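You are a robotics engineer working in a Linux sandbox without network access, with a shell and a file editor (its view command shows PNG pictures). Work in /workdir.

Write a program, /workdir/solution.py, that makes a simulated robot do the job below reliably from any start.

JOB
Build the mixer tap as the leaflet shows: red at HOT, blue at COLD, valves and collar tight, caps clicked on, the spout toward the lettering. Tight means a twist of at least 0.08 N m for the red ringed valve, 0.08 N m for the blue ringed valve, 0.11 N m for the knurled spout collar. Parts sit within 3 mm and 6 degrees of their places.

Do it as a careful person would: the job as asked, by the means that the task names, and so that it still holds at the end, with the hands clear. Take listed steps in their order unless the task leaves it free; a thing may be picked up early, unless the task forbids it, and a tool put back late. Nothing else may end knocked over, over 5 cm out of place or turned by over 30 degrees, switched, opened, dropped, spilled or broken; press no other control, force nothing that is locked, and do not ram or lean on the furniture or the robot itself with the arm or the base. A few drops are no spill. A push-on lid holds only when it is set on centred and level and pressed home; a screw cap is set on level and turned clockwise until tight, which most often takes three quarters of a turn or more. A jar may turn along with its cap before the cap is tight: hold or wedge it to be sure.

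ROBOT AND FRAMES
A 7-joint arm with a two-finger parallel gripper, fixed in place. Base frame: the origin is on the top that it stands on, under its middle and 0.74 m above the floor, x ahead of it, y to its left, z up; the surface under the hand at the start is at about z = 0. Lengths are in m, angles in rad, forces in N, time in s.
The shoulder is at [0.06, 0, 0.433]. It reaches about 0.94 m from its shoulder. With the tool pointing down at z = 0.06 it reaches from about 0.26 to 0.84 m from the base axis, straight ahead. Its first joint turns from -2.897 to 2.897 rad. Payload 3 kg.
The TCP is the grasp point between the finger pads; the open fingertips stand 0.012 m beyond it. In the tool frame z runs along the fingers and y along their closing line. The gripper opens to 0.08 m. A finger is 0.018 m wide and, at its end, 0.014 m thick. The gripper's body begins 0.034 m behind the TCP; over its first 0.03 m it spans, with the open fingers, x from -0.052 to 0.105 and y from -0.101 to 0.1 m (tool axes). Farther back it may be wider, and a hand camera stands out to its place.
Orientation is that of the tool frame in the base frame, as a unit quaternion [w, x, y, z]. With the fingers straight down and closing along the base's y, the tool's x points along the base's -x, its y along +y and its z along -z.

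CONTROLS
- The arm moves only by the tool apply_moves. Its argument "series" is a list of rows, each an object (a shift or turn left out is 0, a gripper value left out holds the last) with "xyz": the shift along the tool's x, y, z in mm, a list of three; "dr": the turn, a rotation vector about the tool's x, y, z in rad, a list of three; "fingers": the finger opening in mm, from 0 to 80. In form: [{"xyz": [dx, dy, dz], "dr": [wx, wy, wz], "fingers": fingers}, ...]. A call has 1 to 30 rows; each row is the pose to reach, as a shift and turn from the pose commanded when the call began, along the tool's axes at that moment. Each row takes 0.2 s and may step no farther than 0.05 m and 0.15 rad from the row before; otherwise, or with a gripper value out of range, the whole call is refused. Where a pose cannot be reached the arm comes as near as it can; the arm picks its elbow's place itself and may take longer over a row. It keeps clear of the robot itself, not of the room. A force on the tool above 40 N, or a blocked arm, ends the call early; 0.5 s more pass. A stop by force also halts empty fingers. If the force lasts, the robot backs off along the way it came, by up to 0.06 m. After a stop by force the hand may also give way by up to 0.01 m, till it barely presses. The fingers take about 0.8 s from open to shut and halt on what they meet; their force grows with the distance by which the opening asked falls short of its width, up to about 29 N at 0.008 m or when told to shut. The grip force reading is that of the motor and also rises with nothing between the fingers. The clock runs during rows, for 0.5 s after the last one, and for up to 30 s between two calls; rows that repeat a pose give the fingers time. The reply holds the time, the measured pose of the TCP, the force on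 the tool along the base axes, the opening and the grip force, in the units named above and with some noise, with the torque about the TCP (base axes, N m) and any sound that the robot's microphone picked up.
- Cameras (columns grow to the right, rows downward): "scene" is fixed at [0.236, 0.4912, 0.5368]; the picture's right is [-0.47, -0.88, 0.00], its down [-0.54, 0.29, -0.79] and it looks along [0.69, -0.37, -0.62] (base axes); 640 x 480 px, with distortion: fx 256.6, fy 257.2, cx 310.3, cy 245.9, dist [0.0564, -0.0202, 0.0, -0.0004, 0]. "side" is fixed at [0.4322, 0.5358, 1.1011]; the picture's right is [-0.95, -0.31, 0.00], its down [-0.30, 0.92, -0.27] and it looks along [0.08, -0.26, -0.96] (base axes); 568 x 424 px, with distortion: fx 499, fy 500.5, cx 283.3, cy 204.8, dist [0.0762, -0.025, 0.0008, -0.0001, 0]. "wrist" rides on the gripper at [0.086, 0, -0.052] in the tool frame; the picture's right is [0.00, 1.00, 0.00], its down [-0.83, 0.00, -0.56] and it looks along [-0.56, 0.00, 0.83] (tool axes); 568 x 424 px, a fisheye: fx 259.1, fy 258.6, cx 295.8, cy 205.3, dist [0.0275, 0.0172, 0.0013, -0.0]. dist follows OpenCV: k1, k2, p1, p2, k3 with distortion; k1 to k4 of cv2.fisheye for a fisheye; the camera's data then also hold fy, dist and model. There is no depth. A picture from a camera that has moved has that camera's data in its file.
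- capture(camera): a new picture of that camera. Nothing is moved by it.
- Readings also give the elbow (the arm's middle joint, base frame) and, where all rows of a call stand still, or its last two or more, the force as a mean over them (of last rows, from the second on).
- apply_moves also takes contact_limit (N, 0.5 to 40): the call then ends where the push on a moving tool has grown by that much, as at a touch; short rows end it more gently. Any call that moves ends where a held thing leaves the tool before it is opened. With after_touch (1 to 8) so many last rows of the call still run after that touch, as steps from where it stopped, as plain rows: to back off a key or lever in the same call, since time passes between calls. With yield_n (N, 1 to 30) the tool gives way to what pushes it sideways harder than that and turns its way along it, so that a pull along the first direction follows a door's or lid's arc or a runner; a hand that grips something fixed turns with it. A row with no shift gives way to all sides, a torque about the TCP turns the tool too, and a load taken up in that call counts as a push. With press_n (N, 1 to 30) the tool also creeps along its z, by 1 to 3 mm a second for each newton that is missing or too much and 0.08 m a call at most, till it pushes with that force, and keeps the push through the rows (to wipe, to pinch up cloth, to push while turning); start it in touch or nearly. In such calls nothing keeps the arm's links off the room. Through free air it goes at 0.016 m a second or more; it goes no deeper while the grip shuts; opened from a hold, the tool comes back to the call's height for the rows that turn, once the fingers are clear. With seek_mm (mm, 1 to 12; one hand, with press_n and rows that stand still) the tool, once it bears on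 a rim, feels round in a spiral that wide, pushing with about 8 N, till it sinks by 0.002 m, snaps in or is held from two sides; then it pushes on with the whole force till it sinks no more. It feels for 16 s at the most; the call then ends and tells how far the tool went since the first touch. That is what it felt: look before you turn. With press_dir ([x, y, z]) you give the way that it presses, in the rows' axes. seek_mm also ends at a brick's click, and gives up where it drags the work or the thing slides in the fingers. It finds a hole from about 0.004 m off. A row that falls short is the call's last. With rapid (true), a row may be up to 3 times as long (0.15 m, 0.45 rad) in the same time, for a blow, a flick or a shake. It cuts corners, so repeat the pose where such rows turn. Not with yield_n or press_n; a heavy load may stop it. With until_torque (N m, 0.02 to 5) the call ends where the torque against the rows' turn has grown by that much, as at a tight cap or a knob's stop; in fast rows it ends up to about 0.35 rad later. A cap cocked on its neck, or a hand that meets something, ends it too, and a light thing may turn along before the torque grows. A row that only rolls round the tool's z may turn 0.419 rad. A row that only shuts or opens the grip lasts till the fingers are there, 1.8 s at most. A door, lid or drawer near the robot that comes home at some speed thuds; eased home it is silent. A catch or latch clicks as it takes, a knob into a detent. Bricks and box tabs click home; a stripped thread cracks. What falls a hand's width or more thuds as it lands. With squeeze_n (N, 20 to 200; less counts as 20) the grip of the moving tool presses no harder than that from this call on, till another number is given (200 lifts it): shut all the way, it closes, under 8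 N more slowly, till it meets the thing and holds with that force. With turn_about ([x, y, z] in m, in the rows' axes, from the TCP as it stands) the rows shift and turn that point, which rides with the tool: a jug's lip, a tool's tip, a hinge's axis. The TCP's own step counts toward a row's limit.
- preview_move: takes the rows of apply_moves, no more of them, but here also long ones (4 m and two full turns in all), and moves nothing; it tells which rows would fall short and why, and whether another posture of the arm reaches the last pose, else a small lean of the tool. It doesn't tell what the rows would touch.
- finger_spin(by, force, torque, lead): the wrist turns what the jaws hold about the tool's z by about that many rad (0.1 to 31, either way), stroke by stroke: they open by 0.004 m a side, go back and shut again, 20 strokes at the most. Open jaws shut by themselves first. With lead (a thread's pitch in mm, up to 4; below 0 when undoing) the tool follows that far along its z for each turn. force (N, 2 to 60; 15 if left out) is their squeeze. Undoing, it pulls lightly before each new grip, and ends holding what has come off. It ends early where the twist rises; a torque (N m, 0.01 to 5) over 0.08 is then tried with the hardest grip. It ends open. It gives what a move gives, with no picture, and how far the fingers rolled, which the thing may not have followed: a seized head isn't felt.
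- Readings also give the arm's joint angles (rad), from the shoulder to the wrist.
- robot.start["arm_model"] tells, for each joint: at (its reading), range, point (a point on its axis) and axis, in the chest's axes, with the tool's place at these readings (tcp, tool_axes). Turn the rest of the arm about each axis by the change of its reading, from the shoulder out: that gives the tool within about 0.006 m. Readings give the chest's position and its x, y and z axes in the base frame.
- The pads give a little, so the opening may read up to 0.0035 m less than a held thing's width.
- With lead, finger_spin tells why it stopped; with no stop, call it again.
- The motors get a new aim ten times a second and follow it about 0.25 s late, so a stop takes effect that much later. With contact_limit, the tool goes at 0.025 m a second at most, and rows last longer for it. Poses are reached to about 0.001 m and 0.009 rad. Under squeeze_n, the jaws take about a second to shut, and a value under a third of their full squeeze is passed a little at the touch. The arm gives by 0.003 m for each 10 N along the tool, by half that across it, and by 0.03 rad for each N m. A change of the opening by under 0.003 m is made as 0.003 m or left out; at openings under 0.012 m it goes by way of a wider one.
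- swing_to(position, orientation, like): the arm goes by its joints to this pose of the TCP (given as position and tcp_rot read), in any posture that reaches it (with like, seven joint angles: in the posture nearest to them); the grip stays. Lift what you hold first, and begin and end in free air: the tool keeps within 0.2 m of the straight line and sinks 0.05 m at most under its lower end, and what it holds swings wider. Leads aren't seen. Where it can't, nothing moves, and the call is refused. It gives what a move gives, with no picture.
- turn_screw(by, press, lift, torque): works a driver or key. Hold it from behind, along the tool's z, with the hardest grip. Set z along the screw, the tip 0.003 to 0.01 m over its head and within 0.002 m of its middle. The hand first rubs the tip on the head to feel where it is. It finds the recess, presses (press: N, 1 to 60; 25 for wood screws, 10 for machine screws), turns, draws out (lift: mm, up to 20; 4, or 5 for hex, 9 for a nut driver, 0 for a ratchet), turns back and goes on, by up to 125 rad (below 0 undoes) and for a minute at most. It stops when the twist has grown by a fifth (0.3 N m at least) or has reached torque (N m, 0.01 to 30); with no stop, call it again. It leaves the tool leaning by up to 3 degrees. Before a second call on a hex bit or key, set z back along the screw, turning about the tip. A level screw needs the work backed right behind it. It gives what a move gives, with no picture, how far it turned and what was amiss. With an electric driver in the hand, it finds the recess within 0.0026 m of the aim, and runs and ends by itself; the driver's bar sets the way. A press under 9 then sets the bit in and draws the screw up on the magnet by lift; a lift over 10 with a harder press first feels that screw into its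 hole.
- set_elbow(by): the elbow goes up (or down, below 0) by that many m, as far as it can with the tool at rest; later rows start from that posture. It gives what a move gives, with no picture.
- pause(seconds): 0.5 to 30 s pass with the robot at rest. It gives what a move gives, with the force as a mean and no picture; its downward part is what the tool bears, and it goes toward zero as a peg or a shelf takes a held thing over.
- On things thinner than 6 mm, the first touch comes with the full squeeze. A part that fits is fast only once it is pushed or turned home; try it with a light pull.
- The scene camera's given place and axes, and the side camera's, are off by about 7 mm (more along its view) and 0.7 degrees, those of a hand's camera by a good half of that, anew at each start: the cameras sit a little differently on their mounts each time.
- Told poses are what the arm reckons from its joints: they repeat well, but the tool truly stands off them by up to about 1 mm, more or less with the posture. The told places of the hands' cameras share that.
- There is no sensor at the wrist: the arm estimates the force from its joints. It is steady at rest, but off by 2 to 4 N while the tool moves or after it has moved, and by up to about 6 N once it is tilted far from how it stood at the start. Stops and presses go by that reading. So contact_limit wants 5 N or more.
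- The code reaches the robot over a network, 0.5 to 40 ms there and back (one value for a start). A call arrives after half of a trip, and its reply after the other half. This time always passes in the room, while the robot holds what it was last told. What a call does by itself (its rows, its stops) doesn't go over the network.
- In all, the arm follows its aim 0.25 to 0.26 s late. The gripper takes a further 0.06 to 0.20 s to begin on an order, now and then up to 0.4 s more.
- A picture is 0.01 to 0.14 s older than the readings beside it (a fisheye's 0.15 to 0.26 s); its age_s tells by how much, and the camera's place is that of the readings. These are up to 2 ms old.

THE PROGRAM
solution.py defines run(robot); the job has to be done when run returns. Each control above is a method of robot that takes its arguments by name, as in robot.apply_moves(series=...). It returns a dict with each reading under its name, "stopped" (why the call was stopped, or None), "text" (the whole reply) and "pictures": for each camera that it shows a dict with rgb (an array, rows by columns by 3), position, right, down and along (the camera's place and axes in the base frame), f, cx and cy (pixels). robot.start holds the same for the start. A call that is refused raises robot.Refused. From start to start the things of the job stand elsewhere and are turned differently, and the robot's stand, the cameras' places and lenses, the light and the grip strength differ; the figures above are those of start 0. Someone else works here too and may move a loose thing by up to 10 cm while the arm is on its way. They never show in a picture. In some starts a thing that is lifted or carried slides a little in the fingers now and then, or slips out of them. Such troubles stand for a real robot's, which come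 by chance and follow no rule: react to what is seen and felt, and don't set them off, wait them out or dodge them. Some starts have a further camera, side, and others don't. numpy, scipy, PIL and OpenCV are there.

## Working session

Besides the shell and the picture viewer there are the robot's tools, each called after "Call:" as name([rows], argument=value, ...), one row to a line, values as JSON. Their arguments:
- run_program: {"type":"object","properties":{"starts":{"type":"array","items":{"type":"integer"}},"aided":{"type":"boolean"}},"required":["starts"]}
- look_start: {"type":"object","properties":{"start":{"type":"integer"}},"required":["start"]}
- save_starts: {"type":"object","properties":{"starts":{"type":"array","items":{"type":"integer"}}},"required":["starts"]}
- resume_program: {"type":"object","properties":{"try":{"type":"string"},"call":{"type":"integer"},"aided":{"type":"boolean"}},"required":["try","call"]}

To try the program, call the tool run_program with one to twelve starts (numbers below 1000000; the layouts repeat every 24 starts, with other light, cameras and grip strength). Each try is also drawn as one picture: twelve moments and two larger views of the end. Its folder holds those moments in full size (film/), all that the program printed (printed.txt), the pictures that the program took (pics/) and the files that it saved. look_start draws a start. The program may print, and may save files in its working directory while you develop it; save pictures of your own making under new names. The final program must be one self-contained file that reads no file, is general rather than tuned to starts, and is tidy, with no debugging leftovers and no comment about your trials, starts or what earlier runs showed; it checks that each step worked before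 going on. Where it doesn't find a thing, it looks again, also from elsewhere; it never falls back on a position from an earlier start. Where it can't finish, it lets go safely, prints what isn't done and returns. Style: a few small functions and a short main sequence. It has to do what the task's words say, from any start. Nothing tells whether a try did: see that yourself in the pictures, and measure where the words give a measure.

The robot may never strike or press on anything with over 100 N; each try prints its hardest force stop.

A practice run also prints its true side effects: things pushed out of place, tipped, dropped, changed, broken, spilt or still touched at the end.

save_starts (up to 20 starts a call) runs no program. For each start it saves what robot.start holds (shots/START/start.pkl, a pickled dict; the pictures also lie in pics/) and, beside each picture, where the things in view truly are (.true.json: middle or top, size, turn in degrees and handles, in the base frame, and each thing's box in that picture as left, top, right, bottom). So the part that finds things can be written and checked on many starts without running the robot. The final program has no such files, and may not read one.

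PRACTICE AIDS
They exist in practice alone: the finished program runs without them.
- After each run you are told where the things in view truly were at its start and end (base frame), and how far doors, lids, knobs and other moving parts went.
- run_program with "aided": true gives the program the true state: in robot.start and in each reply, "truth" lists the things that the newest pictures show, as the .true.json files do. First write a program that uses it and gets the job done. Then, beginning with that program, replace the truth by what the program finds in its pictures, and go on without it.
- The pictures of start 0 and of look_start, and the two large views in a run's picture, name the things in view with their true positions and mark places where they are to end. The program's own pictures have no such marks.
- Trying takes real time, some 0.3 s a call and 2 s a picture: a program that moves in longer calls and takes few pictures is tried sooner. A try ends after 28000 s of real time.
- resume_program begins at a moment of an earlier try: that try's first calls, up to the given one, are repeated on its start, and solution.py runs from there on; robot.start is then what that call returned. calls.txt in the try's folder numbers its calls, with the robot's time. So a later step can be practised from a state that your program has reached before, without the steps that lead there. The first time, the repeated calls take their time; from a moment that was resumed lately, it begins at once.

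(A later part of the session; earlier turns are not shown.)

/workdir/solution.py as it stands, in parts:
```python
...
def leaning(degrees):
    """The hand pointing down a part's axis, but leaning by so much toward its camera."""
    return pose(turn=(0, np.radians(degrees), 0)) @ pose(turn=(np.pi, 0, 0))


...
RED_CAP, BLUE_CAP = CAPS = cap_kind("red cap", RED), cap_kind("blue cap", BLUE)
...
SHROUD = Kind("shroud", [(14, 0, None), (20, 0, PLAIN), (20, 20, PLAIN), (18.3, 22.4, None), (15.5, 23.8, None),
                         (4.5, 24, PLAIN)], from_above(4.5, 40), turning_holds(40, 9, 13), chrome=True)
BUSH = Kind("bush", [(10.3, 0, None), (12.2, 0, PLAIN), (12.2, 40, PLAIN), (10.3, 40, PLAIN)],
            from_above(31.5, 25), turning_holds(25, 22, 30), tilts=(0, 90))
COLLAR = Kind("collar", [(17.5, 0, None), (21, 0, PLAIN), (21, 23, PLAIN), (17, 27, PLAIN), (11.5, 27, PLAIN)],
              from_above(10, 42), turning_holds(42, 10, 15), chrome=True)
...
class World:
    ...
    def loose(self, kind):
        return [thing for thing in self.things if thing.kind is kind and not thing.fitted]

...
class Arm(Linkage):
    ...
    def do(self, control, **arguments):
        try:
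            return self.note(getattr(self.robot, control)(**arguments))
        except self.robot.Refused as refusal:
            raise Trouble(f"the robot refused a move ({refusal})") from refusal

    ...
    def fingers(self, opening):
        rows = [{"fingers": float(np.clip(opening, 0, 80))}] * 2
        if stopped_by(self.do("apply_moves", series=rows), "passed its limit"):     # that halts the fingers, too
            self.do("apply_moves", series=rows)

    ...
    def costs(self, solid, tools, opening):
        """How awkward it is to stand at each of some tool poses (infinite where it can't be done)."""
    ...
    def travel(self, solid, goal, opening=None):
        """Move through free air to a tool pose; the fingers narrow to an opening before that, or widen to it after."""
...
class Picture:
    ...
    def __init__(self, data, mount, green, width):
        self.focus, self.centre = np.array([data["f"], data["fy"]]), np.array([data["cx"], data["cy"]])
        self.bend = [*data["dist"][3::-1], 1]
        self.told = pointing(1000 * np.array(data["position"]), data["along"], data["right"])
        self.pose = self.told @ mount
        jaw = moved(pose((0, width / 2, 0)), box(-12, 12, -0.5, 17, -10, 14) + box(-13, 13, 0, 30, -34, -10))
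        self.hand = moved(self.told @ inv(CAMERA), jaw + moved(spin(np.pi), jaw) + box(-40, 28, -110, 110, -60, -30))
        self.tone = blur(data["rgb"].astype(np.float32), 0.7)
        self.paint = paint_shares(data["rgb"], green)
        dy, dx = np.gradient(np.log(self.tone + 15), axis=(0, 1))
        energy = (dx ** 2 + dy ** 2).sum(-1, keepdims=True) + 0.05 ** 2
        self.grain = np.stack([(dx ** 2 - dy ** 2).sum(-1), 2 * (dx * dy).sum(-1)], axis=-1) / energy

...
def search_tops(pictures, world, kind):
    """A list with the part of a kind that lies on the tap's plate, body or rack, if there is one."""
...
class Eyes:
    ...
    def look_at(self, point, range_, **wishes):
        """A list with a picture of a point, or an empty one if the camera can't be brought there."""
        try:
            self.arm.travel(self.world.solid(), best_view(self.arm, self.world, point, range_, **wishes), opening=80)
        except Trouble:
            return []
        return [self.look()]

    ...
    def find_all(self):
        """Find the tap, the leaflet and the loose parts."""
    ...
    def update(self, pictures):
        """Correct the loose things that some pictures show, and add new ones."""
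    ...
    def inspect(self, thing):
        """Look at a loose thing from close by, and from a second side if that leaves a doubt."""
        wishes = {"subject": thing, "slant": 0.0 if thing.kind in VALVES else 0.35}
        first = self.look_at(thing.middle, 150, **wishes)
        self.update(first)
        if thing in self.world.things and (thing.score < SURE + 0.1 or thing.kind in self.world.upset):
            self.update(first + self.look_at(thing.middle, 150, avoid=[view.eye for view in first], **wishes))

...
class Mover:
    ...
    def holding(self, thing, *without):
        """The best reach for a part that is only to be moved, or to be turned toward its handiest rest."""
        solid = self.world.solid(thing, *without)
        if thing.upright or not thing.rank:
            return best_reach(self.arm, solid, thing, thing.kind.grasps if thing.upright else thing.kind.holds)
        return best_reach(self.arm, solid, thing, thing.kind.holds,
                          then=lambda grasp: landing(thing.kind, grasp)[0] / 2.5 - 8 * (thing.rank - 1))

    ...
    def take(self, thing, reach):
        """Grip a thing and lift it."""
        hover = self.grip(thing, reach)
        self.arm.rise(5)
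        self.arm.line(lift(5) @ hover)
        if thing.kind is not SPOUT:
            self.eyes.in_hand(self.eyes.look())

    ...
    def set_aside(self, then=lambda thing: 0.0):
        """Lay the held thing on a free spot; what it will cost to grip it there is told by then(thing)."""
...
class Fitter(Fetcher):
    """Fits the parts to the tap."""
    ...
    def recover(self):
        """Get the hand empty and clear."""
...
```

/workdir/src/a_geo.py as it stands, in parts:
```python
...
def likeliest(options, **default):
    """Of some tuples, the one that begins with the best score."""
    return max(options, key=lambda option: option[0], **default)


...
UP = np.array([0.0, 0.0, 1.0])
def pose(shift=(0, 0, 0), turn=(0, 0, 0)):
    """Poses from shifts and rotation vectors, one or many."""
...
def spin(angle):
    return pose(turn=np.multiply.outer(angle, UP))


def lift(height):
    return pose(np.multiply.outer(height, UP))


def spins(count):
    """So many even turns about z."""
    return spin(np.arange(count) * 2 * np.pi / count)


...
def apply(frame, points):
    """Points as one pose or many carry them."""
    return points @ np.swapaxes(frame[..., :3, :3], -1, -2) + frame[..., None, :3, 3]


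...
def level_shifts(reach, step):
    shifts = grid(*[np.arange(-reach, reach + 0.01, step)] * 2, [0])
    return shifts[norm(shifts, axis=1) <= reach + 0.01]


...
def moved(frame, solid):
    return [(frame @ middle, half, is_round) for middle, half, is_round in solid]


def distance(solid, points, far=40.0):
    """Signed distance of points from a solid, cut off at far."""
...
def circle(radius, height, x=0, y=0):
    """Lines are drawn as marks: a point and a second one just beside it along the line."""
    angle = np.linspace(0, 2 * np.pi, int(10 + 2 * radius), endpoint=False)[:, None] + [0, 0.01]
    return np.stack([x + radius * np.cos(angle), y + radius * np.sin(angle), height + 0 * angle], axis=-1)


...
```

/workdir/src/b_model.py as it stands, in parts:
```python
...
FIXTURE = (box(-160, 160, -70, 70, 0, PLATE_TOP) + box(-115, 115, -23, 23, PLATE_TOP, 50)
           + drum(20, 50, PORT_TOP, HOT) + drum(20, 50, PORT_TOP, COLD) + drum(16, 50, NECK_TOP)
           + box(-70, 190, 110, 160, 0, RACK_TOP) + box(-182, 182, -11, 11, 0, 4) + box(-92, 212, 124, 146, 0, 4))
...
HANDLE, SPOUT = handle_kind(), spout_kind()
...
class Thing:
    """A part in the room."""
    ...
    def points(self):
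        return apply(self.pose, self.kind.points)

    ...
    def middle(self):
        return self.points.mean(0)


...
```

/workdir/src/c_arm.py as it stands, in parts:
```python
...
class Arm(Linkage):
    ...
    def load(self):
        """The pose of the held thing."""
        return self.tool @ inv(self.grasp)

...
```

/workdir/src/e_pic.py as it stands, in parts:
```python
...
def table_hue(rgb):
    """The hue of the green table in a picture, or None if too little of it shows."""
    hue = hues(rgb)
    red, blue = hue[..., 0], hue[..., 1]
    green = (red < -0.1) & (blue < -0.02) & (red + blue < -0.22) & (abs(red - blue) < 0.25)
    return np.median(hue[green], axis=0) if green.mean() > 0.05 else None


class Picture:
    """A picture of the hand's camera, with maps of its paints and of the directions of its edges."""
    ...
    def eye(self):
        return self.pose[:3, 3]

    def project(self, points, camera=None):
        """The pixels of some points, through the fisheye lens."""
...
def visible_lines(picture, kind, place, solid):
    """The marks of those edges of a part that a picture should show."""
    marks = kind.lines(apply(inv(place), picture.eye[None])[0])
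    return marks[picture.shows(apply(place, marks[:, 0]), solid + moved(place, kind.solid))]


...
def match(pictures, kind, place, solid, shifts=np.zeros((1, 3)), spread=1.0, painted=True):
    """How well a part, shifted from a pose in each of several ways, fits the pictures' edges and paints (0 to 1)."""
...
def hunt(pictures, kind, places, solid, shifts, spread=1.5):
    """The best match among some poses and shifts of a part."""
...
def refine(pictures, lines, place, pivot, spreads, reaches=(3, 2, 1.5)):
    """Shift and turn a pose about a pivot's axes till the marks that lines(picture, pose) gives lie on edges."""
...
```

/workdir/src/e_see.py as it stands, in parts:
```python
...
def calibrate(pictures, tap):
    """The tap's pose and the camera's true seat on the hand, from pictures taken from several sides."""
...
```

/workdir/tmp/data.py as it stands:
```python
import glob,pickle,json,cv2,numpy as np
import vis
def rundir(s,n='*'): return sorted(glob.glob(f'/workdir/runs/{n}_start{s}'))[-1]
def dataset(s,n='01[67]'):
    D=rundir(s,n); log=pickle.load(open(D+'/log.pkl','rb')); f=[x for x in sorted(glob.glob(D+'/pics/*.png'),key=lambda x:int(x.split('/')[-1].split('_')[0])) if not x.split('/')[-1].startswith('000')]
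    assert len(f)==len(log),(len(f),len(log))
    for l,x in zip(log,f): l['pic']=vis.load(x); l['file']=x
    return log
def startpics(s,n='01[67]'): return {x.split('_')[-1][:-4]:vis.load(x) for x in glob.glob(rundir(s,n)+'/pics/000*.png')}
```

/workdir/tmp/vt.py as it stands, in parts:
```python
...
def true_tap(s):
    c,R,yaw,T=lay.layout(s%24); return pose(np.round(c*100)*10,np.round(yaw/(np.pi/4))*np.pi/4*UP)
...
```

```bash
cd /workdir/tmp; cat vt.py | head -40; cat > crop261.py <<'E'
import json,glob,numpy as np,cv2
d='/workdir/runs/070_start261/pics/'
P=np.array([0.645,0.381,0.02])
out=[]
for f in glob.glob(d+'*wrist.json'):
    n=int(f.split('/')[-1].split('_')[0])
    j=json.load(open(f)); v=P-np.array(j['position'])
    l=np.array([v@j['right'],v@j['down'],v@j['along']])
    o=np.hypot(l[0],l[1]); a=np.arctan2(o,l[2]); b=a*(1+j['dist'][0]*a*a+j['dist'][1]*a**4)
    px=l[:2]*b/o*j['f']+[j['cx'],j['cy']]
    if 30<px[0]<538 and 30<px[1]<394: out.append((np.linalg.norm(v),n,px))
out=[o for o in out if o[1]>400]
out.sort(key=lambda o:o[0])
print([(round(o[0],3),o[1]) for o in out[:30]])
tiles=[]
for dist,n,px in out[:18]:
    im=cv2.imread(glob.glob(d+f'{n:03d}_wrist.png')[0]); r=int(0.05/dist*259)
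    c=cv2.getRectSubPix(im,(2*r,2*r),tuple(map(float,px))); c=cv2.resize(c,(220,220),interpolation=cv2.INTER_CUBIC)
    cv2.putText(c,str(n),(3,14),0,0.5,(0,255,255),1); tiles.append(c)
cv2.imwrite('c261.png',np.vstack([np.hstack(tiles[i:i+6]) for i in range(0,18,6)]))
E
python3 crop261.py
```

```text
import sys,time,types,pickle
sys.path.insert(0,'/workdir/tmp')
import data,vis,lay
def load_src(*names):
    exec(''.join(open(f'/workdir/src/{n}.py').read() for n in names),globals())
load_src('a_geo','b_model','c_arm','d_plan','e_pic')
NAMES={'red ringed valve':RED_VALVE,'blue ringed valve':BLUE_VALVE,'valve shroud':SHROUD,'cross handle':HANDLE,'red handle cap':RED_CAP,'blue handle cap':BLUE_CAP,'spout bush':BUSH,'knurled spout collar':COLLAR,'swan neck spout':SPOUT}
def true_tap(s):
    c,R,yaw,T=lay.layout(s%24); return pose(np.round(c*100)*10,np.round(yaw/(np.pi/4))*np.pi/4*UP)
def overlay(pic,marks,c,size=80,px=240,text=''):
    f=dict(pic.lens); f['position']=pic.eye/1000; f['right'],f['down'],f['along']=pic.pose[:3,:3].T
    al=c-pic.eye; al/=norm(al); ex=np.cross(al,UP); ex=ex/norm(ex) if norm(ex)>.2 else f['right']; ey=np.cross(al,ex)
    im=vis.warp(f,c/1000,ex,ey,size/1000*1.0001,size/1000*1.0001,size/px/1000).copy()
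    if len(marks):
      d=marks[:,0]-pic.eye; q=pic.eye+d*((c-pic.eye)@al/(d@al))[:,None]-c
      for u,v in zip(q@ex,q@ey): cv2.circle(im,(int((u/size*px+px/2-.5)*8),int((v/size*px+px/2-.5)*8)),5,(0,255,255),-1,cv2.LINE_AA,3)
    cv2.putText(im,text,(3,14),0,.45,(255,255,0),1,cv2.LINE_AA); return im
[(np.float64(0.139), 798), (np.float64(0.139), 619), (np.float64(0.14), 626), (np.float64(0.14), 801), (np.float64(0.141), 608), (np.float64(0.141), 612), (np.float64(0.141), 806), (np.float64(0.142), 622), (np.float64(0.142), 615), (np.float64(0.235), 500), (np.float64(0.235), 1099), (np.float64(0.242), 906), (np.float64(0.242), 815), (np.float64(0.242), 591), (np.float64(0.247), 632), (np.float64(0.248), 463), (np.float64(0.248), 1059), (np.float64(0.249), 768), (np.float64(0.267), 926), (np.float64(0.277), 545), (np.float64(0.277), 812), (np.float64(0.277), 701), (np.float64(0.277), 993), (np.float64(0.278), 861), (np.float64(0.296), 909), (np.float64(0.296), 594), (np.float64(0.303), 818), (np.float64(0.308), 726), (np.float64(0.308), 870), (np.float64(0.309), 549)]
```

View /workdir/tmp/c261.png

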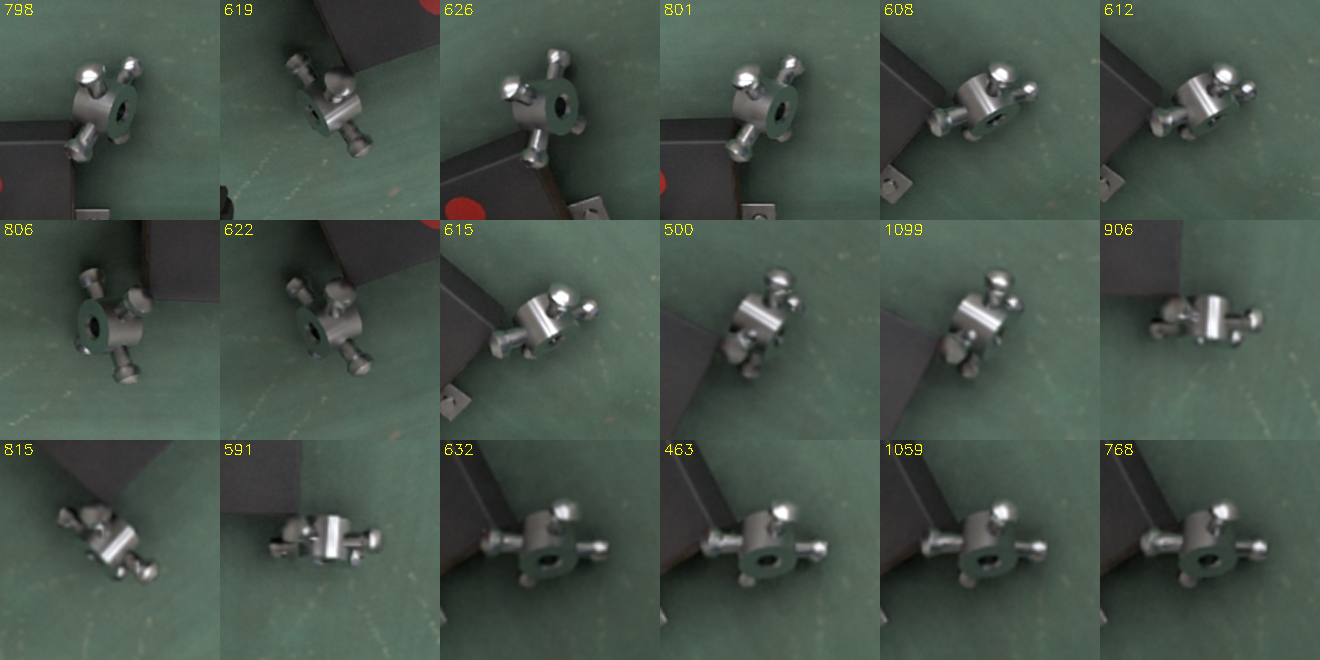

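```bash
cd /workdir/tmp; cat > h261.py <<'E'
from st import *
d='/workdir/runs/070_start261/pics/'
g=table_hue(vis.load(d+'000_wrist.png')['rgb'])
def P(n,m=np.eye(4)): return Picture(vis.load(d+f'{n:03d}_wrist.png'),m,g,80)
tap=true_tap(261)
tap,mount=calibrate([P(n) for n in (6,10,14,19)],tap)
pickle.dump((tap,mount,g),open('c261.pkl','wb'))
print(np.round(tap,2), np.round(mount,3))
pics=[P(n,mount) for n in (798,619,626,608,806,622,615)]
solid=moved(tap,FIXTURE)
def rest(tilt,roll):
    p=pose(turn=(0,-np.radians(tilt),0))@spin(roll)@lift(-9); return lift(-apply(p,HANDLE.points)[:,2].min())@p
best=[]
for tilt in (60,75,90):
  for roll in (0,np.pi/4):
    t=hunt(pics[:3],HANDLE,[pose((645,381,0))@s@rest(tilt,roll) for s in spins(24)],solid,level_shifts(6,2))
    pl=refine(pics,lambda p,at:visible_lines(p,HANDLE,at,solid),t.pose,pose(t.middle),[3,3,3,.2,.2,.2])
    T=Thing(HANDLE,pl)
    print(tilt,round(roll,2),round(t.score,2),match(pics,HANDLE,pl,solid).round(2),T.middle.round(1),'tilt',np.degrees(np.arccos(pl[2,2])).round(1),'knob z',apply(pl,spins(4)[:,:3,0]*23+9*UP)[:,2].round(1),'gap',distance(solid,T.points).min().round(1),'low',T.points[:,2].min().round(1))
    best.append((match(pics,HANDLE,pl,solid)[0],pl))
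pl=likeliest(best)[1]
tiles=[]
for p in pics[:6]:
    m=apply(pl,visible_lines(p,HANDLE,pl,solid))
    im=cv2.resize(p.tone.astype(np.uint8),None,fx=4,fy=4,interpolation=cv2.INTER_CUBIC)
    for u in p.project(m[:,0]): cv2.circle(im,(int(u[0]*4+2),int(u[1]*4+2)),1,(255,255,0),-1)
    c=p.project(Thing(HANDLE,pl).middle)*4
    tiles.append(cv2.getRectSubPix(im,(420,420),tuple(map(float,c))))
cv2.imwrite('h261.png',np.vstack([np.hstack(tiles[:3]),np.hstack(tiles[3:])])[...,::-1])
E
python3 h261.py; cat mk_slide.py; cat ../src/x_rec.py; cat ../src/build.sh
```

```text
[[ -0.71   0.71   0.   579.74]
 [ -0.71  -0.71   0.   197.62]
 [  0.     0.     1.     0.  ]
 [  0.     0.     0.     1.  ]] [[ 1.    -0.003  0.004  0.252]
 [ 0.003  1.     0.004  1.906]
 [-0.004 -0.004  1.    -1.35 ]
 [ 0.     0.     0.     1.   ]]
60 0 0.24 [0.21] [643.4 380.7  25.5] tilt 59.9 knob z [45.4 25.5  5.6 25.5] gap 5.4 low -0.7
60 0.79 0.3 [0.34] [645.  379.2  20. ] tilt 58.5 knob z [34.   6.3  6.  33.7] gap 3.1 low -0.7
75 0 0.22 [0.17] [641.  377.1  27.9] tilt 75.8 knob z [50.2 27.5  5.6 28.3] gap -1.8 low 0.3
75 0.79 0.24 [0.25] [638.9 381.3  22.7] tilt 72.6 knob z [37.6  6.6  7.8 38.8] gap 5.5 low 0.2
90 0 0.18 [0.18] [647.  377.2  27.3] tilt 89.4 knob z [50.2 27.7  4.3 26.8] gap -1.4 low -0.1
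90 0.79 0.17 [0.13] [648.7 383.   22.8] tilt 89.9 knob z [39.3  6.8  6.3 38.9] gap 11.8 low -0.3
src=''.join(open(f'/workdir/src/{n}.py').read() for n in 'a_geo b_model c_arm d_plan e_pic e_see e_eyes f_job'.split())
src+='''

def run(robot):
    F=Fitter(robot); a,w,E=F.arm,F.world,F.eyes
    E.find_all(); step=STAGES[5][0]
    F.fetch(STAGES[3][1],40); F.set_aside()
    out=[]
    for goal in [(857,100),(880,150),(830,90),(870,140),(800,100)]:
        try:
            t=F.find(step); old=t.middle; top=old*[1,1,0]+27*UP; solid=w.solid(t)
            move=pose(np.append(goal-old[:2],0))
            tools,extra,c0=fingertip_reaches(a,solid,top,True)
            costs=np.max([c0]+[extra+a.costs(solid,pose(s*move[:3,3])@tools,0) for s in (.5,1)],axis=0)
            if not np.isfinite(costs.min()): out.append('inf'); continue
            T=tools[costs.argmin()]
            F.slide(t,Reach(tool=T,hover=lift(40)@T),move)
            t=F.find(step); out.append(f"{np.round(np.degrees(np.arcsin(T[2,:2])))} miss {np.round(t.middle[:2]-goal)} r{t.rank}")
        except Trouble as e: out.append(str(e)); F.recover()
    print('; '.join(out))
'''
open('/workdir/solution.py','w').write(src+open('/workdir/src/x_rec.py').read())


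_run = run
def run(robot):
    import pickle, time, traceback, sys, io
    log=[]; calls=[]; t0=time.process_time(); n=[0]
    class Rec:
        def __init__(s): s.start=robot.start; s.Refused=robot.Refused; s.last=robot.start
        def __getattr__(s,name):
            f=getattr(robot,name)
            def g(**k):
                o=f(**k); n[0]+=1
                if name=='capture':
                    fr=sys._getframe(1); tag=[]; E=fr.f_locals.get('self')
                    while fr and len(tag)<5: tag.append(fr.f_code.co_name); fr=fr.f_back
                    st=None
                    if hasattr(E,'world'):
                        a,w=E.arm,E.world; st=dict(tool=a.tool,width=a.width,held=a.held and a.held.kind.name,grasp=a.grasp,tap=w.tap,leaflet=w.leaflet,mount=E.mount,green=E.green,things=[(t.kind.name,t.pose,t.fitted,t.score) for t in w.things],joints=a.joints)
                    log.append(dict(last={a:s.last[a] for a in('position','tcp_rot','width','clock')},truth=o.get('truth'),cam=k['camera'],tag=tag,state=st,call=n[0]))
                    sys.stdout.write(f'[{len(log)-1}]')
                elif 'position' in o:
                    s.last=o; calls.append((n[0],name,{a:b for a,b in k.items() if a!='series'},len(k.get('series',[])),np.round(1000*np.array(o['position']),1),o['contact_force'],o['width'],o['stopped'],o.get('heard'),o['joint angles'],sys._getframe(1).f_code.co_name+'<'+sys._getframe(2).f_code.co_name+'<'+sys._getframe(3).f_code.co_name+'<'+sys._getframe(4).f_code.co_name))
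                    if o.get('heard') and o['heard']!='snap' or (o['stopped'] and name=='apply_moves' and 'as much as was asked' not in o['stopped']): print('DBG event',name,'call',n[0],o['clock'],o.get('heard'),(o['stopped'] or '')[:90],np.round(1000*np.array(o['position'])))
                return o
            return g
    out=sys.stdout; sys.stdout=buf=io.StringIO()
    try: _run(Rec())
    except Exception: traceback.print_exc(file=buf)
    try:
        o=robot.capture(camera='scene'); print('DBG end',[(t['name'].split()[-1],t['tilt'],t['yaw'],round(1000*t['foot_top_z'][0])) for t in o.get('truth') or []])
    except Exception: pass
    pickle.dump({a:b for a,b in robot.start.items() if a not in('pictures','truth')},open('start.pkl','wb')) if 'arm_model' in robot.start else None
    sys.stdout=out; open('log.txt','w').write(buf.getvalue()); pickle.dump(log,open('log.pkl','wb')); pickle.dump(calls,open('calls.pkl','wb'))
    L=[l.split(']')[-1] if l.startswith('[') else l for l in buf.getvalue().splitlines() if 'DBG' not in l]
    print('\n'.join(L[-4:])[-400:], '| cpu',round(time.process_time()-t0))
#!/bin/bash
cd /workdir/src
case $1 in
 aided) cat a_geo.py b_model.py c_arm.py d_plan.py x_aided.py f_job.py x_rec.py > ../solution.py;;
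 dev) cat a_geo.py b_model.py c_arm.py d_plan.py e_pic.py e_see.py e_eyes.py f_job.py x_rec.py > ../solution.py;;
 final) cat a_geo.py b_model.py c_arm.py d_plan.py e_pic.py e_see.py e_eyes.py f_job.py | grep -v 'print("DBG' > ../solution.py;;
esac
python3 -m py_compile ../solution.py && wc -l ../solution.py
```

View /workdir/tmp/h261.png

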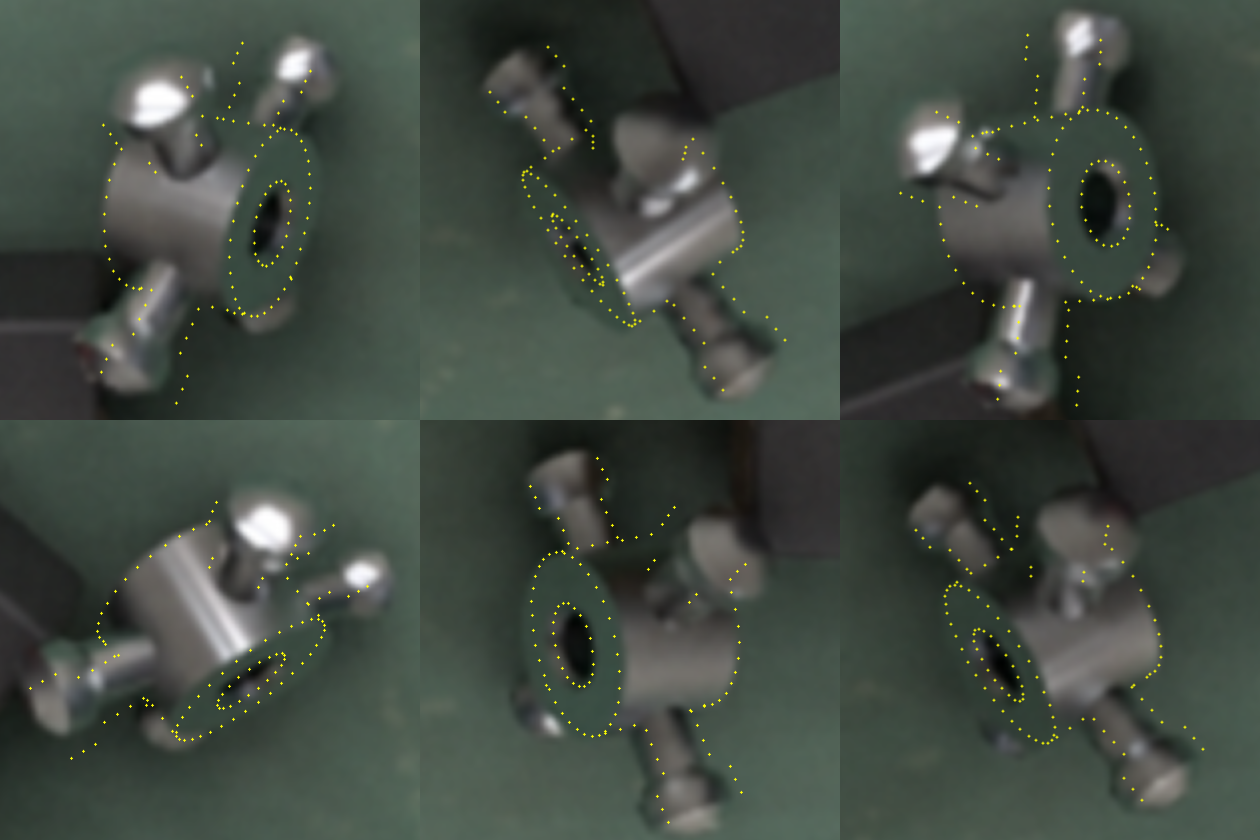

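```bash
cd /workdir/tmp; cat ../src/c_arm.py | sed -n 1,313p
```

```text
# ---------------------------------------------------------------- the arm

FINGER_POINTS, PALM_POINTS = skin(FINGER, 7), skin(PALM + CAMERA_CASE, 15)
# The wrist and the forearm as balls: on the tool's axis (z, radius), and from the wrist joint on
# (share of the way to the elbow, offset along that joint's axis, radius).
WRIST_BALLS = np.array([(-135, 50), (-185, 58), (-240, 60)])
FOREARM_BALLS = np.array([(0, 0, 66), (0, 85, 58), (0.25, 75, 52), (0.5, 30, 62), (0.75, 0, 65)])
BALL_RADII = np.concatenate([WRIST_BALLS[:, 1], FOREARM_BALLS[:, 2]])
ELBOW_RADIUS = 90


def finger_points(opening):
    """Points on both fingers, for one opening or many."""
    one = FINGER_POINTS + np.multiply.outer(opening, [0, 0.5, 0])[..., None, :]
    return np.concatenate([one, one * [1, -1, 1]], axis=-2)


def gap(solid, points):
    """Least distance of each set of points from a solid and from the table."""
    return np.minimum(distance(solid, points, 22), points[..., 2]).min(-1)


def tightness(gaps, wanted):
    """The cost of keeping less of a gap than is wanted."""
    return np.where(gaps > 0.4, 4 * np.maximum(1 - gaps / wanted, 0) ** 2, np.inf)


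def stopped_by(reply, *reasons):
    return any(reason in (reply["stopped"] or "") for reason in reasons)


class Linkage:
    """A model of the arm's joints and links, to tell what it can reach."""

    def __init__(self, start):
        model = start["arm_model"]
        chest = pose(1000 * np.array(start["chest position"]))
        chest[:3, :3] = np.transpose(start["chest axes"])
        self.zero = np.array(model["at"])
        self.points = apply(chest, 1000 * np.array(model["point"]))
        self.axes = np.array(model["axis"]) @ chest[:3, :3].T
        self.rest = chest @ pointing(1000 * np.array(model["tcp"]), model["tool_axes"][2], model["tool_axes"][0])
        self.low, self.high = np.array(model["range"]).T
        self.low[3], self.high[5] = 0.6, 2.3        # the elbow stays bent, and the wrist does not fold back
        self.mid_roll = (self.low[6] + self.high[6]) / 2
        self.shoulder = self.points[0]
        self.balked = []          # the postures that the arm has failed to take

    def chain(self, joints):
        """The tool's poses, and a point and the direction of each axis, for many postures."""
        frame, points, axes = np.tile(np.eye(4), (len(joints), 1, 1)), [], []
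        for point, axis, angle in zip(self.points, self.axes, (joints - self.zero).T):
            points.append(frame[:, :3, :3] @ point + frame[:, :3, 3])
            axes.append(frame[:, :3, :3] @ axis)
            step = pose(turn=np.outer(angle, axis))
            step[:, :3, 3] = point - step[:, :3, :3] @ point
            frame = frame @ step
        return frame @ self.rest, np.stack(points, 1), np.stack(axes, 1)

    def solve(self, goals, joints, inset=0.0, relax=0.0):
        """Postures near some others for many tool poses, and by how much they miss.

        The joints keep an inset off their ends; relax draws the upper arm's and the forearm's twist toward none.
        """
        for round_ in range(24):
            tools, points, axes = self.chain(joints)
            error = np.hstack([(goals - tools)[:, :3, 3] / 300, turn_of(goals @ inv(tools))])
            jacobian = np.concatenate([np.cross(axes, tools[:, None, :3, 3] - points) / 300, axes], axis=2)
            draw = np.array([0, 0, 1, 0, 0.6, 0, 0]) * relax * 0.6 ** max(round_ - 8, 0)
            stiffness = jacobian @ jacobian.transpose(0, 2, 1) + np.diag(draw + 0.004)
            step = np.linalg.solve(stiffness, jacobian @ error[..., None] - (draw * joints)[..., None])[..., 0]
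            joints = joints + step / np.maximum(abs(step).max(1, keepdims=True) / 0.4, 1)
            joints[:, :6] = np.clip(joints[:, :6], self.low[:6] + inset, self.high[:6] - inset)
        joints[:, 6] = (joints[:, 6] - self.mid_roll + np.pi) % (2 * np.pi) - np.pi + self.mid_roll
        return joints, norm(error, axis=1)

    def postures(self, goals):
        """Elbow-up postures for many tool poses, and how strained each is (infinite if out of reach)."""
        joints = np.tile([0, 0.4, 0, 1.8, 0, 0.9, 0], (len(goals), 1))
        joints[:, 0] = azimuth((goals[:, :3, 3] - 200 * goals[:, :3, 2] - self.shoulder).T)
        roll = inv(self.chain(joints)[0]) @ goals
        joints[:, 6] = np.arctan2(roll[:, 1, 0] - roll[:, 0, 1], roll[:, 0, 0] + roll[:, 1, 1])
        joints, misses = self.solve(goals, joints, relax=0.05)
        margin = np.minimum(joints - self.low, self.high - joints)
        strain = (np.maximum(1 - margin / 0.35, 0) ** 2).sum(1) * 3 + 0.3 * (joints[:, [2, 4]] ** 2).sum(1)
        strain += tightness(distance(POLE, self.chain(joints)[1][:, 3], 200) - ELBOW_RADIUS, 40)
        strain += sum(8 * (abs(joints - balked).max(1) < 0.4) for balked in self.balked)
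        return joints, np.where((misses < 0.004) & (margin.min(1) > 0.06), strain, np.inf)

    def body_gap(self, solid, tools, joints):
        """How far the palm, wrist and forearm keep from a solid, at tool poses near those of some postures."""
        posed, points, axes = self.chain(joints)
        forearm = points[:, 4:5] + FOREARM_BALLS[:, :2] @ np.stack([points[:, 3] - points[:, 4], axes[:, 5]], axis=1)
        wrist = apply(tools, np.outer(WRIST_BALLS[:, 0], UP))
        balls = np.concatenate([wrist, forearm + (tools - posed)[:, None, :3, 3]], axis=1)
        links = (np.minimum(distance(solid, balls, 100), balls[..., 2]) - BALL_RADII).min(1)
        return np.minimum(links, gap(solid, apply(tools, PALM_POINTS)))


class Arm(Linkage):
    """The robot's moves and readings."""

    def __init__(self, robot):
        super().__init__(robot.start)
        self.robot = robot
        self.held = self.grasp = self.held_width = None
        self.heard = ""
        self.note(robot.start)

    def note(self, reply):
        """Take in a reply's readings, and notice when a held thing is gone."""
        w, x, y, z = reply["tcp_rot"]
        self.tool = pose(1000 * np.array(reply["position"]), Rotation.from_quat([x, y, z, w]).as_rotvec())
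        self.joints = np.array(reply["joint angles"])
        self.width = 1000 * reply["width"]
        self.pressing = norm(reply["contact_force"]) > 13
        self.heard += reply.get("heard") or ""
        if self.held and (self.width < self.held_width - 6 or stopped_by(reply, "left the tool")):
            lost, self.held = self.held, None
            raise Slipped(f"the {lost.kind.name} slipped out of the fingers")
        return reply

    def do(self, control, **arguments):
        try:
            return self.note(getattr(self.robot, control)(**arguments))
        except self.robot.Refused as refusal:
            raise Trouble(f"the robot refused a move ({refusal})") from refusal

    @property
    def load(self):
        """The pose of the held thing."""
        return self.tool @ inv(self.grasp)

    def is_at(self, goal, shift=6, turn=0.06):
        step = inv(self.tool) @ goal
        return norm(step[:3, 3]) < shift and norm(turn_of(step)) < turn

    def wait(self):
        return self.do("pause", seconds=0.5)

    def fingers(self, opening):
        rows = [{"fingers": float(np.clip(opening, 0, 80))}] * 2
        if stopped_by(self.do("apply_moves", series=rows), "passed its limit"):     # that halts the fingers, too
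            self.do("apply_moves", series=rows)

    def push(self, force, **options):
        """Press straight down with a force."""
        down = self.tool[:3, :3].T @ -UP
        self.do("apply_moves", series=[{}] * 8, press_n=force, press_dir=down.tolist(), **options)

    def follow(self, goals, touch=None):
        """Move through tool poses that lie close together, or till a touch of so many N; whether it was stopped."""
        options = {"contact_limit": touch} if touch else {}
        for first in range(0, len(goals), 30):
            part = goals[first:first + 30]
            rows = [{"xyz": step[:3, 3].tolist(), "dr": turn_of(step).tolist()} for step in inv(self.tool) @ part]
            reply = self.do("apply_moves", series=rows, **options)
            if not touch and stopped_by(reply, "passed its limit", "blocked"):
                raise Trouble("the hand met something")
            if reply["stopped"] or norm((self.tool - part[-1])[:3, 3]) > 8:
                return bool(reply["stopped"])
        return False

    def line(self, goal, stride=30, touch=None):
        """Move straight to a tool pose; whether a touch stopped it."""
        step = inv(self.tool) @ goal
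        count = int(max(norm(step[:3, 3]) / stride, norm(turn_of(step)) / 0.12)) + 1
        share = np.arange(1, count + 1)[:, None] / count
        return self.follow(self.tool @ pose(share * step[:3, 3], share * turn_of(step)), touch)

    def rise(self, height):
        self.line(lift(height) @ self.tool)

    def settle(self, goal, point=(0, 0, 0), within=0.4):
        """Correct the tool's pose till a point that rides with it is where it should be."""
        for _ in range(8):
            if norm(apply(self.tool - goal, np.array([point]))[0, :2]) < within and self.is_at(goal, 1, 0.015):
                break
            if self.line(goal, touch=12) or self.pressing:
                break

    def lower(self, depth, stride=30):
        """Go down by a depth or till something bears the hand; a first touch may be a false one."""
        goal = lift(-depth) @ self.tool
        for _ in range(2):
            if not self.line(goal, stride, touch=6) or self.tool[2, 3] < goal[2, 3] + 3:
                break

    def costs(self, solid, tools, opening):
        """How awkward it is to stand at each of some tool poses (infinite where it can't be done)."""
        costs = tightness(distance(solid, apply(tools, finger_points(opening)), 6).min(1), 6)
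        free = np.isfinite(costs)
        free[free] = gap(solid, apply(tools[free], PALM_POINTS[::4])) > 0.4
        costs[~free] = np.inf
        if free.any():
            joints, strain = self.postures(tools[free])
            costs[free] += strain + tightness(self.body_gap(solid, tools[free], joints), 12)
            costs[free] += 0.05 * abs(joints - self.joints).max(1)
        return costs

    def clearance(self, solid, knots):
        """How much room a way through some postures lacks, all its postures, and the gaps of body and fingers."""
        points = finger_points(self.width)
        if self.held:
            points = np.vstack([points, apply(inv(self.grasp), self.held.kind.points)])
        knots = np.clip(knots, self.low - 0.2, self.high)
        path = np.vstack([np.linspace(a, b, int(abs(b - a).max() / 0.02) + 2) for a, b in zip(knots, knots[1:])])
        tools = self.chain(path)[0]
        gaps = np.column_stack([self.body_gap(solid, tools, path), gap(solid, apply(tools, points))])
        wanted = 20
        for end in (0, -1):
            away = norm((tools - tools[end])[:, :3, 3], axis=1, keepdims=True)
            wanted = np.minimum(wanted, gaps[end] - 1.5 + 0.1 * away + np.clip(-gaps[end], 0, away / 2))
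        return (wanted - gaps).max(), path, gaps

    def way_up(self, solid, tool, joints, height):
        """Postures that lead from a tool pose up to a height: straight, backward or by a step aside."""
        options = []
        for shift in [np.zeros(3), -70 * tool[:3, 2], *60 * spins(8)[:, :3, 0]]:
            out = pose(shift) @ tool
            goals = np.array([out, lift(max(height - out[2, 3], 0)) @ out])
            knots = [joints, *self.solve(goals, np.array([joints, joints]), inset=0.1)[0]]
            options.append((self.clearance(solid, knots)[0], knots))
            if options[-1][0] <= 0:
                break
        return cheapest(options)[1]

    def balk(self, goal, reason):
        """Give up on a tool pose, and shun postures like its own for the rest of the step."""
        self.balked.append(self.postures(goal[None])[0][0])
        raise Trouble(reason)

    def route(self, solid, goal):
        """The postures along the lowest way to a goal that keeps clear of a solid."""
        end, options = self.postures(goal[None])[0][0], []
        for rise in (0, 35, 70, 110, 160, 220, 290):
            height = min(self.tool[2, 3], goal[2, 3]) + rise
            knots = self.way_up(solid, self.tool, self.joints, height) + self.way_up(solid, goal, end, height)[::-1]
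            lack, path, gaps = self.clearance(solid, knots)
            if (gaps > gaps[[0, -1]].min(0, initial=5) - 2).all():
                options.append((lack, path))
                if lack <= 0:
                    break
        if not options:
            self.balk(goal, "there is no free way for the hand")
        return cheapest(options)[1]

    def pass_through(self, postures, goal):
        """Move the tool along the way that it takes in some postures, and on to a goal."""
        tools = self.chain(postures)[0]
        steps = inv(tools[:-1]) @ tools[1:]
        effort = np.cumsum(np.maximum(norm(steps[:, :3, 3], axis=1) / 24, norm(turn_of(steps), axis=1) / 0.1))
        self.follow(np.concatenate([tools[1:][np.diff(effort.astype(int), prepend=0) > 0], [goal]]))

    def travel(self, solid, goal, opening=None):
        """Move through free air to a tool pose; the fingers narrow to an opening before that, or widen to it after."""
        if opening is not None and opening < self.width - 1:
            self.fingers(opening)
        for attempt in range(3):
            if attempt or abs(self.joints[2]) > 1.5:
                self.unwind(solid)
            self.pass_through(self.route(solid, goal), goal)
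            if self.is_at(goal):
                break
            print("DBG travel short", attempt, np.round(inv(self.tool) @ goal, 2)[:3, 3], np.round(self.joints, 2))
        else:
            self.balk(goal, "the arm did not get where it was sent")
        if opening is not None and abs(opening - self.width) > 1:
            self.fingers(opening)
        self.raise_elbow()

    def raise_elbow(self):
        """Bring the elbow up to where the planned postures have it, if it has wandered off."""
        now, planned = self.chain(np.array([self.joints, self.postures(self.tool[None])[0][0]]))[1][:, 3]
        if planned[2] > now[2] + 15 and norm(planned - now) > 90:
            self.do("set_elbow", by=(planned[2] - now[2]) / 1000)
            print("DBG elbow", round(norm(planned - now)), round(norm(planned - self.chain(self.joints[None])[1][0, 3])))

    def ease_wrist(self):
        """Roll the hand halfway back to the middle of its range."""
        self.line(self.tool @ spin((self.mid_roll - self.joints[6]) / 2))

    def climb(self, solid, hang, relaxed):
        """Rise till the hand, and what hangs so far below it, can swing freely to a relaxed posture."""
        for attempt in range(4):
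            way = self.clearance(solid, self.way_up(solid, self.tool, self.joints, 340 + hang))[1]
            self.pass_through(way, self.chain(way[-1:])[0][0])
            height = self.tool[2, 3] - hang
            if height > 300 or attempt and height > 190 and self.clearance(solid, [self.joints, relaxed])[0] <= 0:
                return
            self.do("set_elbow", by=0.2)
            self.line(self.tool @ spin(0.4 * np.sign(self.mid_roll - self.joints[6])))
        raise Trouble("the arm cannot rise from where it is")

    def unwind(self, solid):
        """Rise well clear of everything and take a relaxed posture there."""
        print("DBG unwind", np.round(self.joints, 2))
        hang = max(self.tool[2, 3] - apply(self.load, self.held.kind.points)[:, 2].min(), 0) if self.held else 0
        relaxed = np.array([azimuth(self.tool[:3, 3] - self.shoulder), 0, 0, 2.3, 0, np.pi - 2.3, self.mid_roll])
        self.climb(solid, hang, relaxed)
        home = lift(hang) @ self.chain(relaxed[None])[0][0]
        x, y, z, w = Rotation.from_matrix(home[:3, :3]).as_quat()
        for _ in range(2):
            try:
                self.note(self.robot.swing_to(position=(home[:3, 3] / 1000).tolist(), orientation=[w, x, y, z],
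                                              like=relaxed.tolist()))
                break
            except self.robot.Refused:
                print("DBG swing refused", np.round(self.joints, 2))
                self.line(home)
                self.do("set_elbow", by=0.2)
```

```bash
cd /workdir/tmp; cat > mk_drop.py <<'E'
import sys
src=''.join(open(f'/workdir/src/{n}.py').read() for n in 'a_geo b_model c_arm d_plan e_pic e_see e_eyes f_job'.split())
src+='''

TN={'valve shroud':SHROUD,'cross handle':HANDLE,'red handle cap':RED_CAP,'blue handle cap':BLUE_CAP,'spout bush':BUSH,'knurled spout collar':COLLAR}
def run(robot):
    import pickle
    F=Fitter(robot); a,w,E=F.arm,F.world,F.eyes
    E.find_all(); rng=np.random.default_rng(int(abs(w.tap[0,3]*1000))%1000)
    out=[]; data=[]
    def truth():
        return robot.capture(camera='wrist').get('truth') or []
    for kind in [HANDLE,HANDLE,HANDLE,HANDLE,HANDLE,HANDLE,BUSH,BUSH,COLLAR,COLLAR,SHROUD,SHROUD,SHROUD,HANDLE,HANDLE]:
        try:
            things=[t for t in w.loose(kind) if not getattr(t,'odd',0)]
            if not things: continue
            t=things[0]; E.inspect(t)
            if t not in w.things: out.append('lost'); continue
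            h=F.holding(t)
            if h.cost>15: out.append(kind.name[0]+':noroom'); t.odd=1; continue
            F.take(t,h)
            side=rng.integers(4); off=rng.uniform(-8,14)
            xy=[(rng.uniform(-150,150),-70-off),(rng.uniform(-150,150),70+off),(160+off,rng.uniform(-70,70)),(-160-off,rng.uniform(-70,70))][side]
            if rng.random()<0.25: xy=(rng.uniform(-120,120),rng.uniform(-35,35))
            p=apply(w.tap,np.array([[*xy,rng.uniform(110,150)]]))[0]
            tools=pose(p)@spins(12)@leaning(0)
            c=a.costs(w.solid(),tools,80)
            if not np.isfinite(c.min()): F.set_aside(); continue
            a.travel(w.solid(),tools[c.argmin()])
            a.held=None; a.fingers(80); a.do('pause',seconds=1.5)
            w.upset.add(kind)
            far=E.look_at(p*[1,1,0],270)
            known=[x.middle for x in w.things if x.kind is kind]
            T=[x for x in truth() if TN.get(x['name']) is kind and all(norm(np.array(x['centre'])*1000-m)>12 for m in known)]
            if not T: out.append(kind.name[0]+':away'); continue
            T=T[0]; c=np.array(T['centre'])*1000
            odd=min(abs(T['tilt']-x) for x in (0,90,180))>6 or kind is HANDLE and 10<T['tilt']<170
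            pics=far+E.look_at(c,150,slant=0.35)
            pics+=E.look_at(c,150,slant=0.35,avoid=[pics[-1].eye])
            data.append(dict(kind=kind.name,truth=T,pics=[(x.rgb,x.data,x.pose) for x in pics],green=E.green,mount=E.mount,tap=w.tap,leaflet=w.leaflet,things=[(x.kind.name,x.pose,x.fitted,x.score) for x in w.things]))
            out.append(f"{kind.name[0]}:{T['tilt']}z{c[2]:.0f}")
            E.update(pics)
            seen=[x for x in w.loose(kind) if norm(x.middle-c)<12]
            if not seen:
                seen=[x for x in search_tops(pics,w,kind) if norm(x.middle-c)<12]; w.things+=seen
            if not seen:
                x=Thing(kind,pose(c-kind.height/2*UP)); x.odd=1; w.things.append(x); out[-1]+='?'
        except Trouble as e:
            out.append(str(e)[:30])
            try: F.recover()
            except Trouble: break
    pickle.dump(data,open('drops.pkl','wb'))
    print(' '.join(out))
'''
src=src.replace('self.bend = [*data','self.rgb, self.data = data["rgb"], {k:v for k,v in data.items() if k!="rgb"}\n        self.bend = [*data')
open('/workdir/solution.py','w').write(src+open('/workdir/src/x_rec.py').read())
E
python3 mk_drop.py && python3 -m py_compile ../solution.py
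```

```text
(no output)
```

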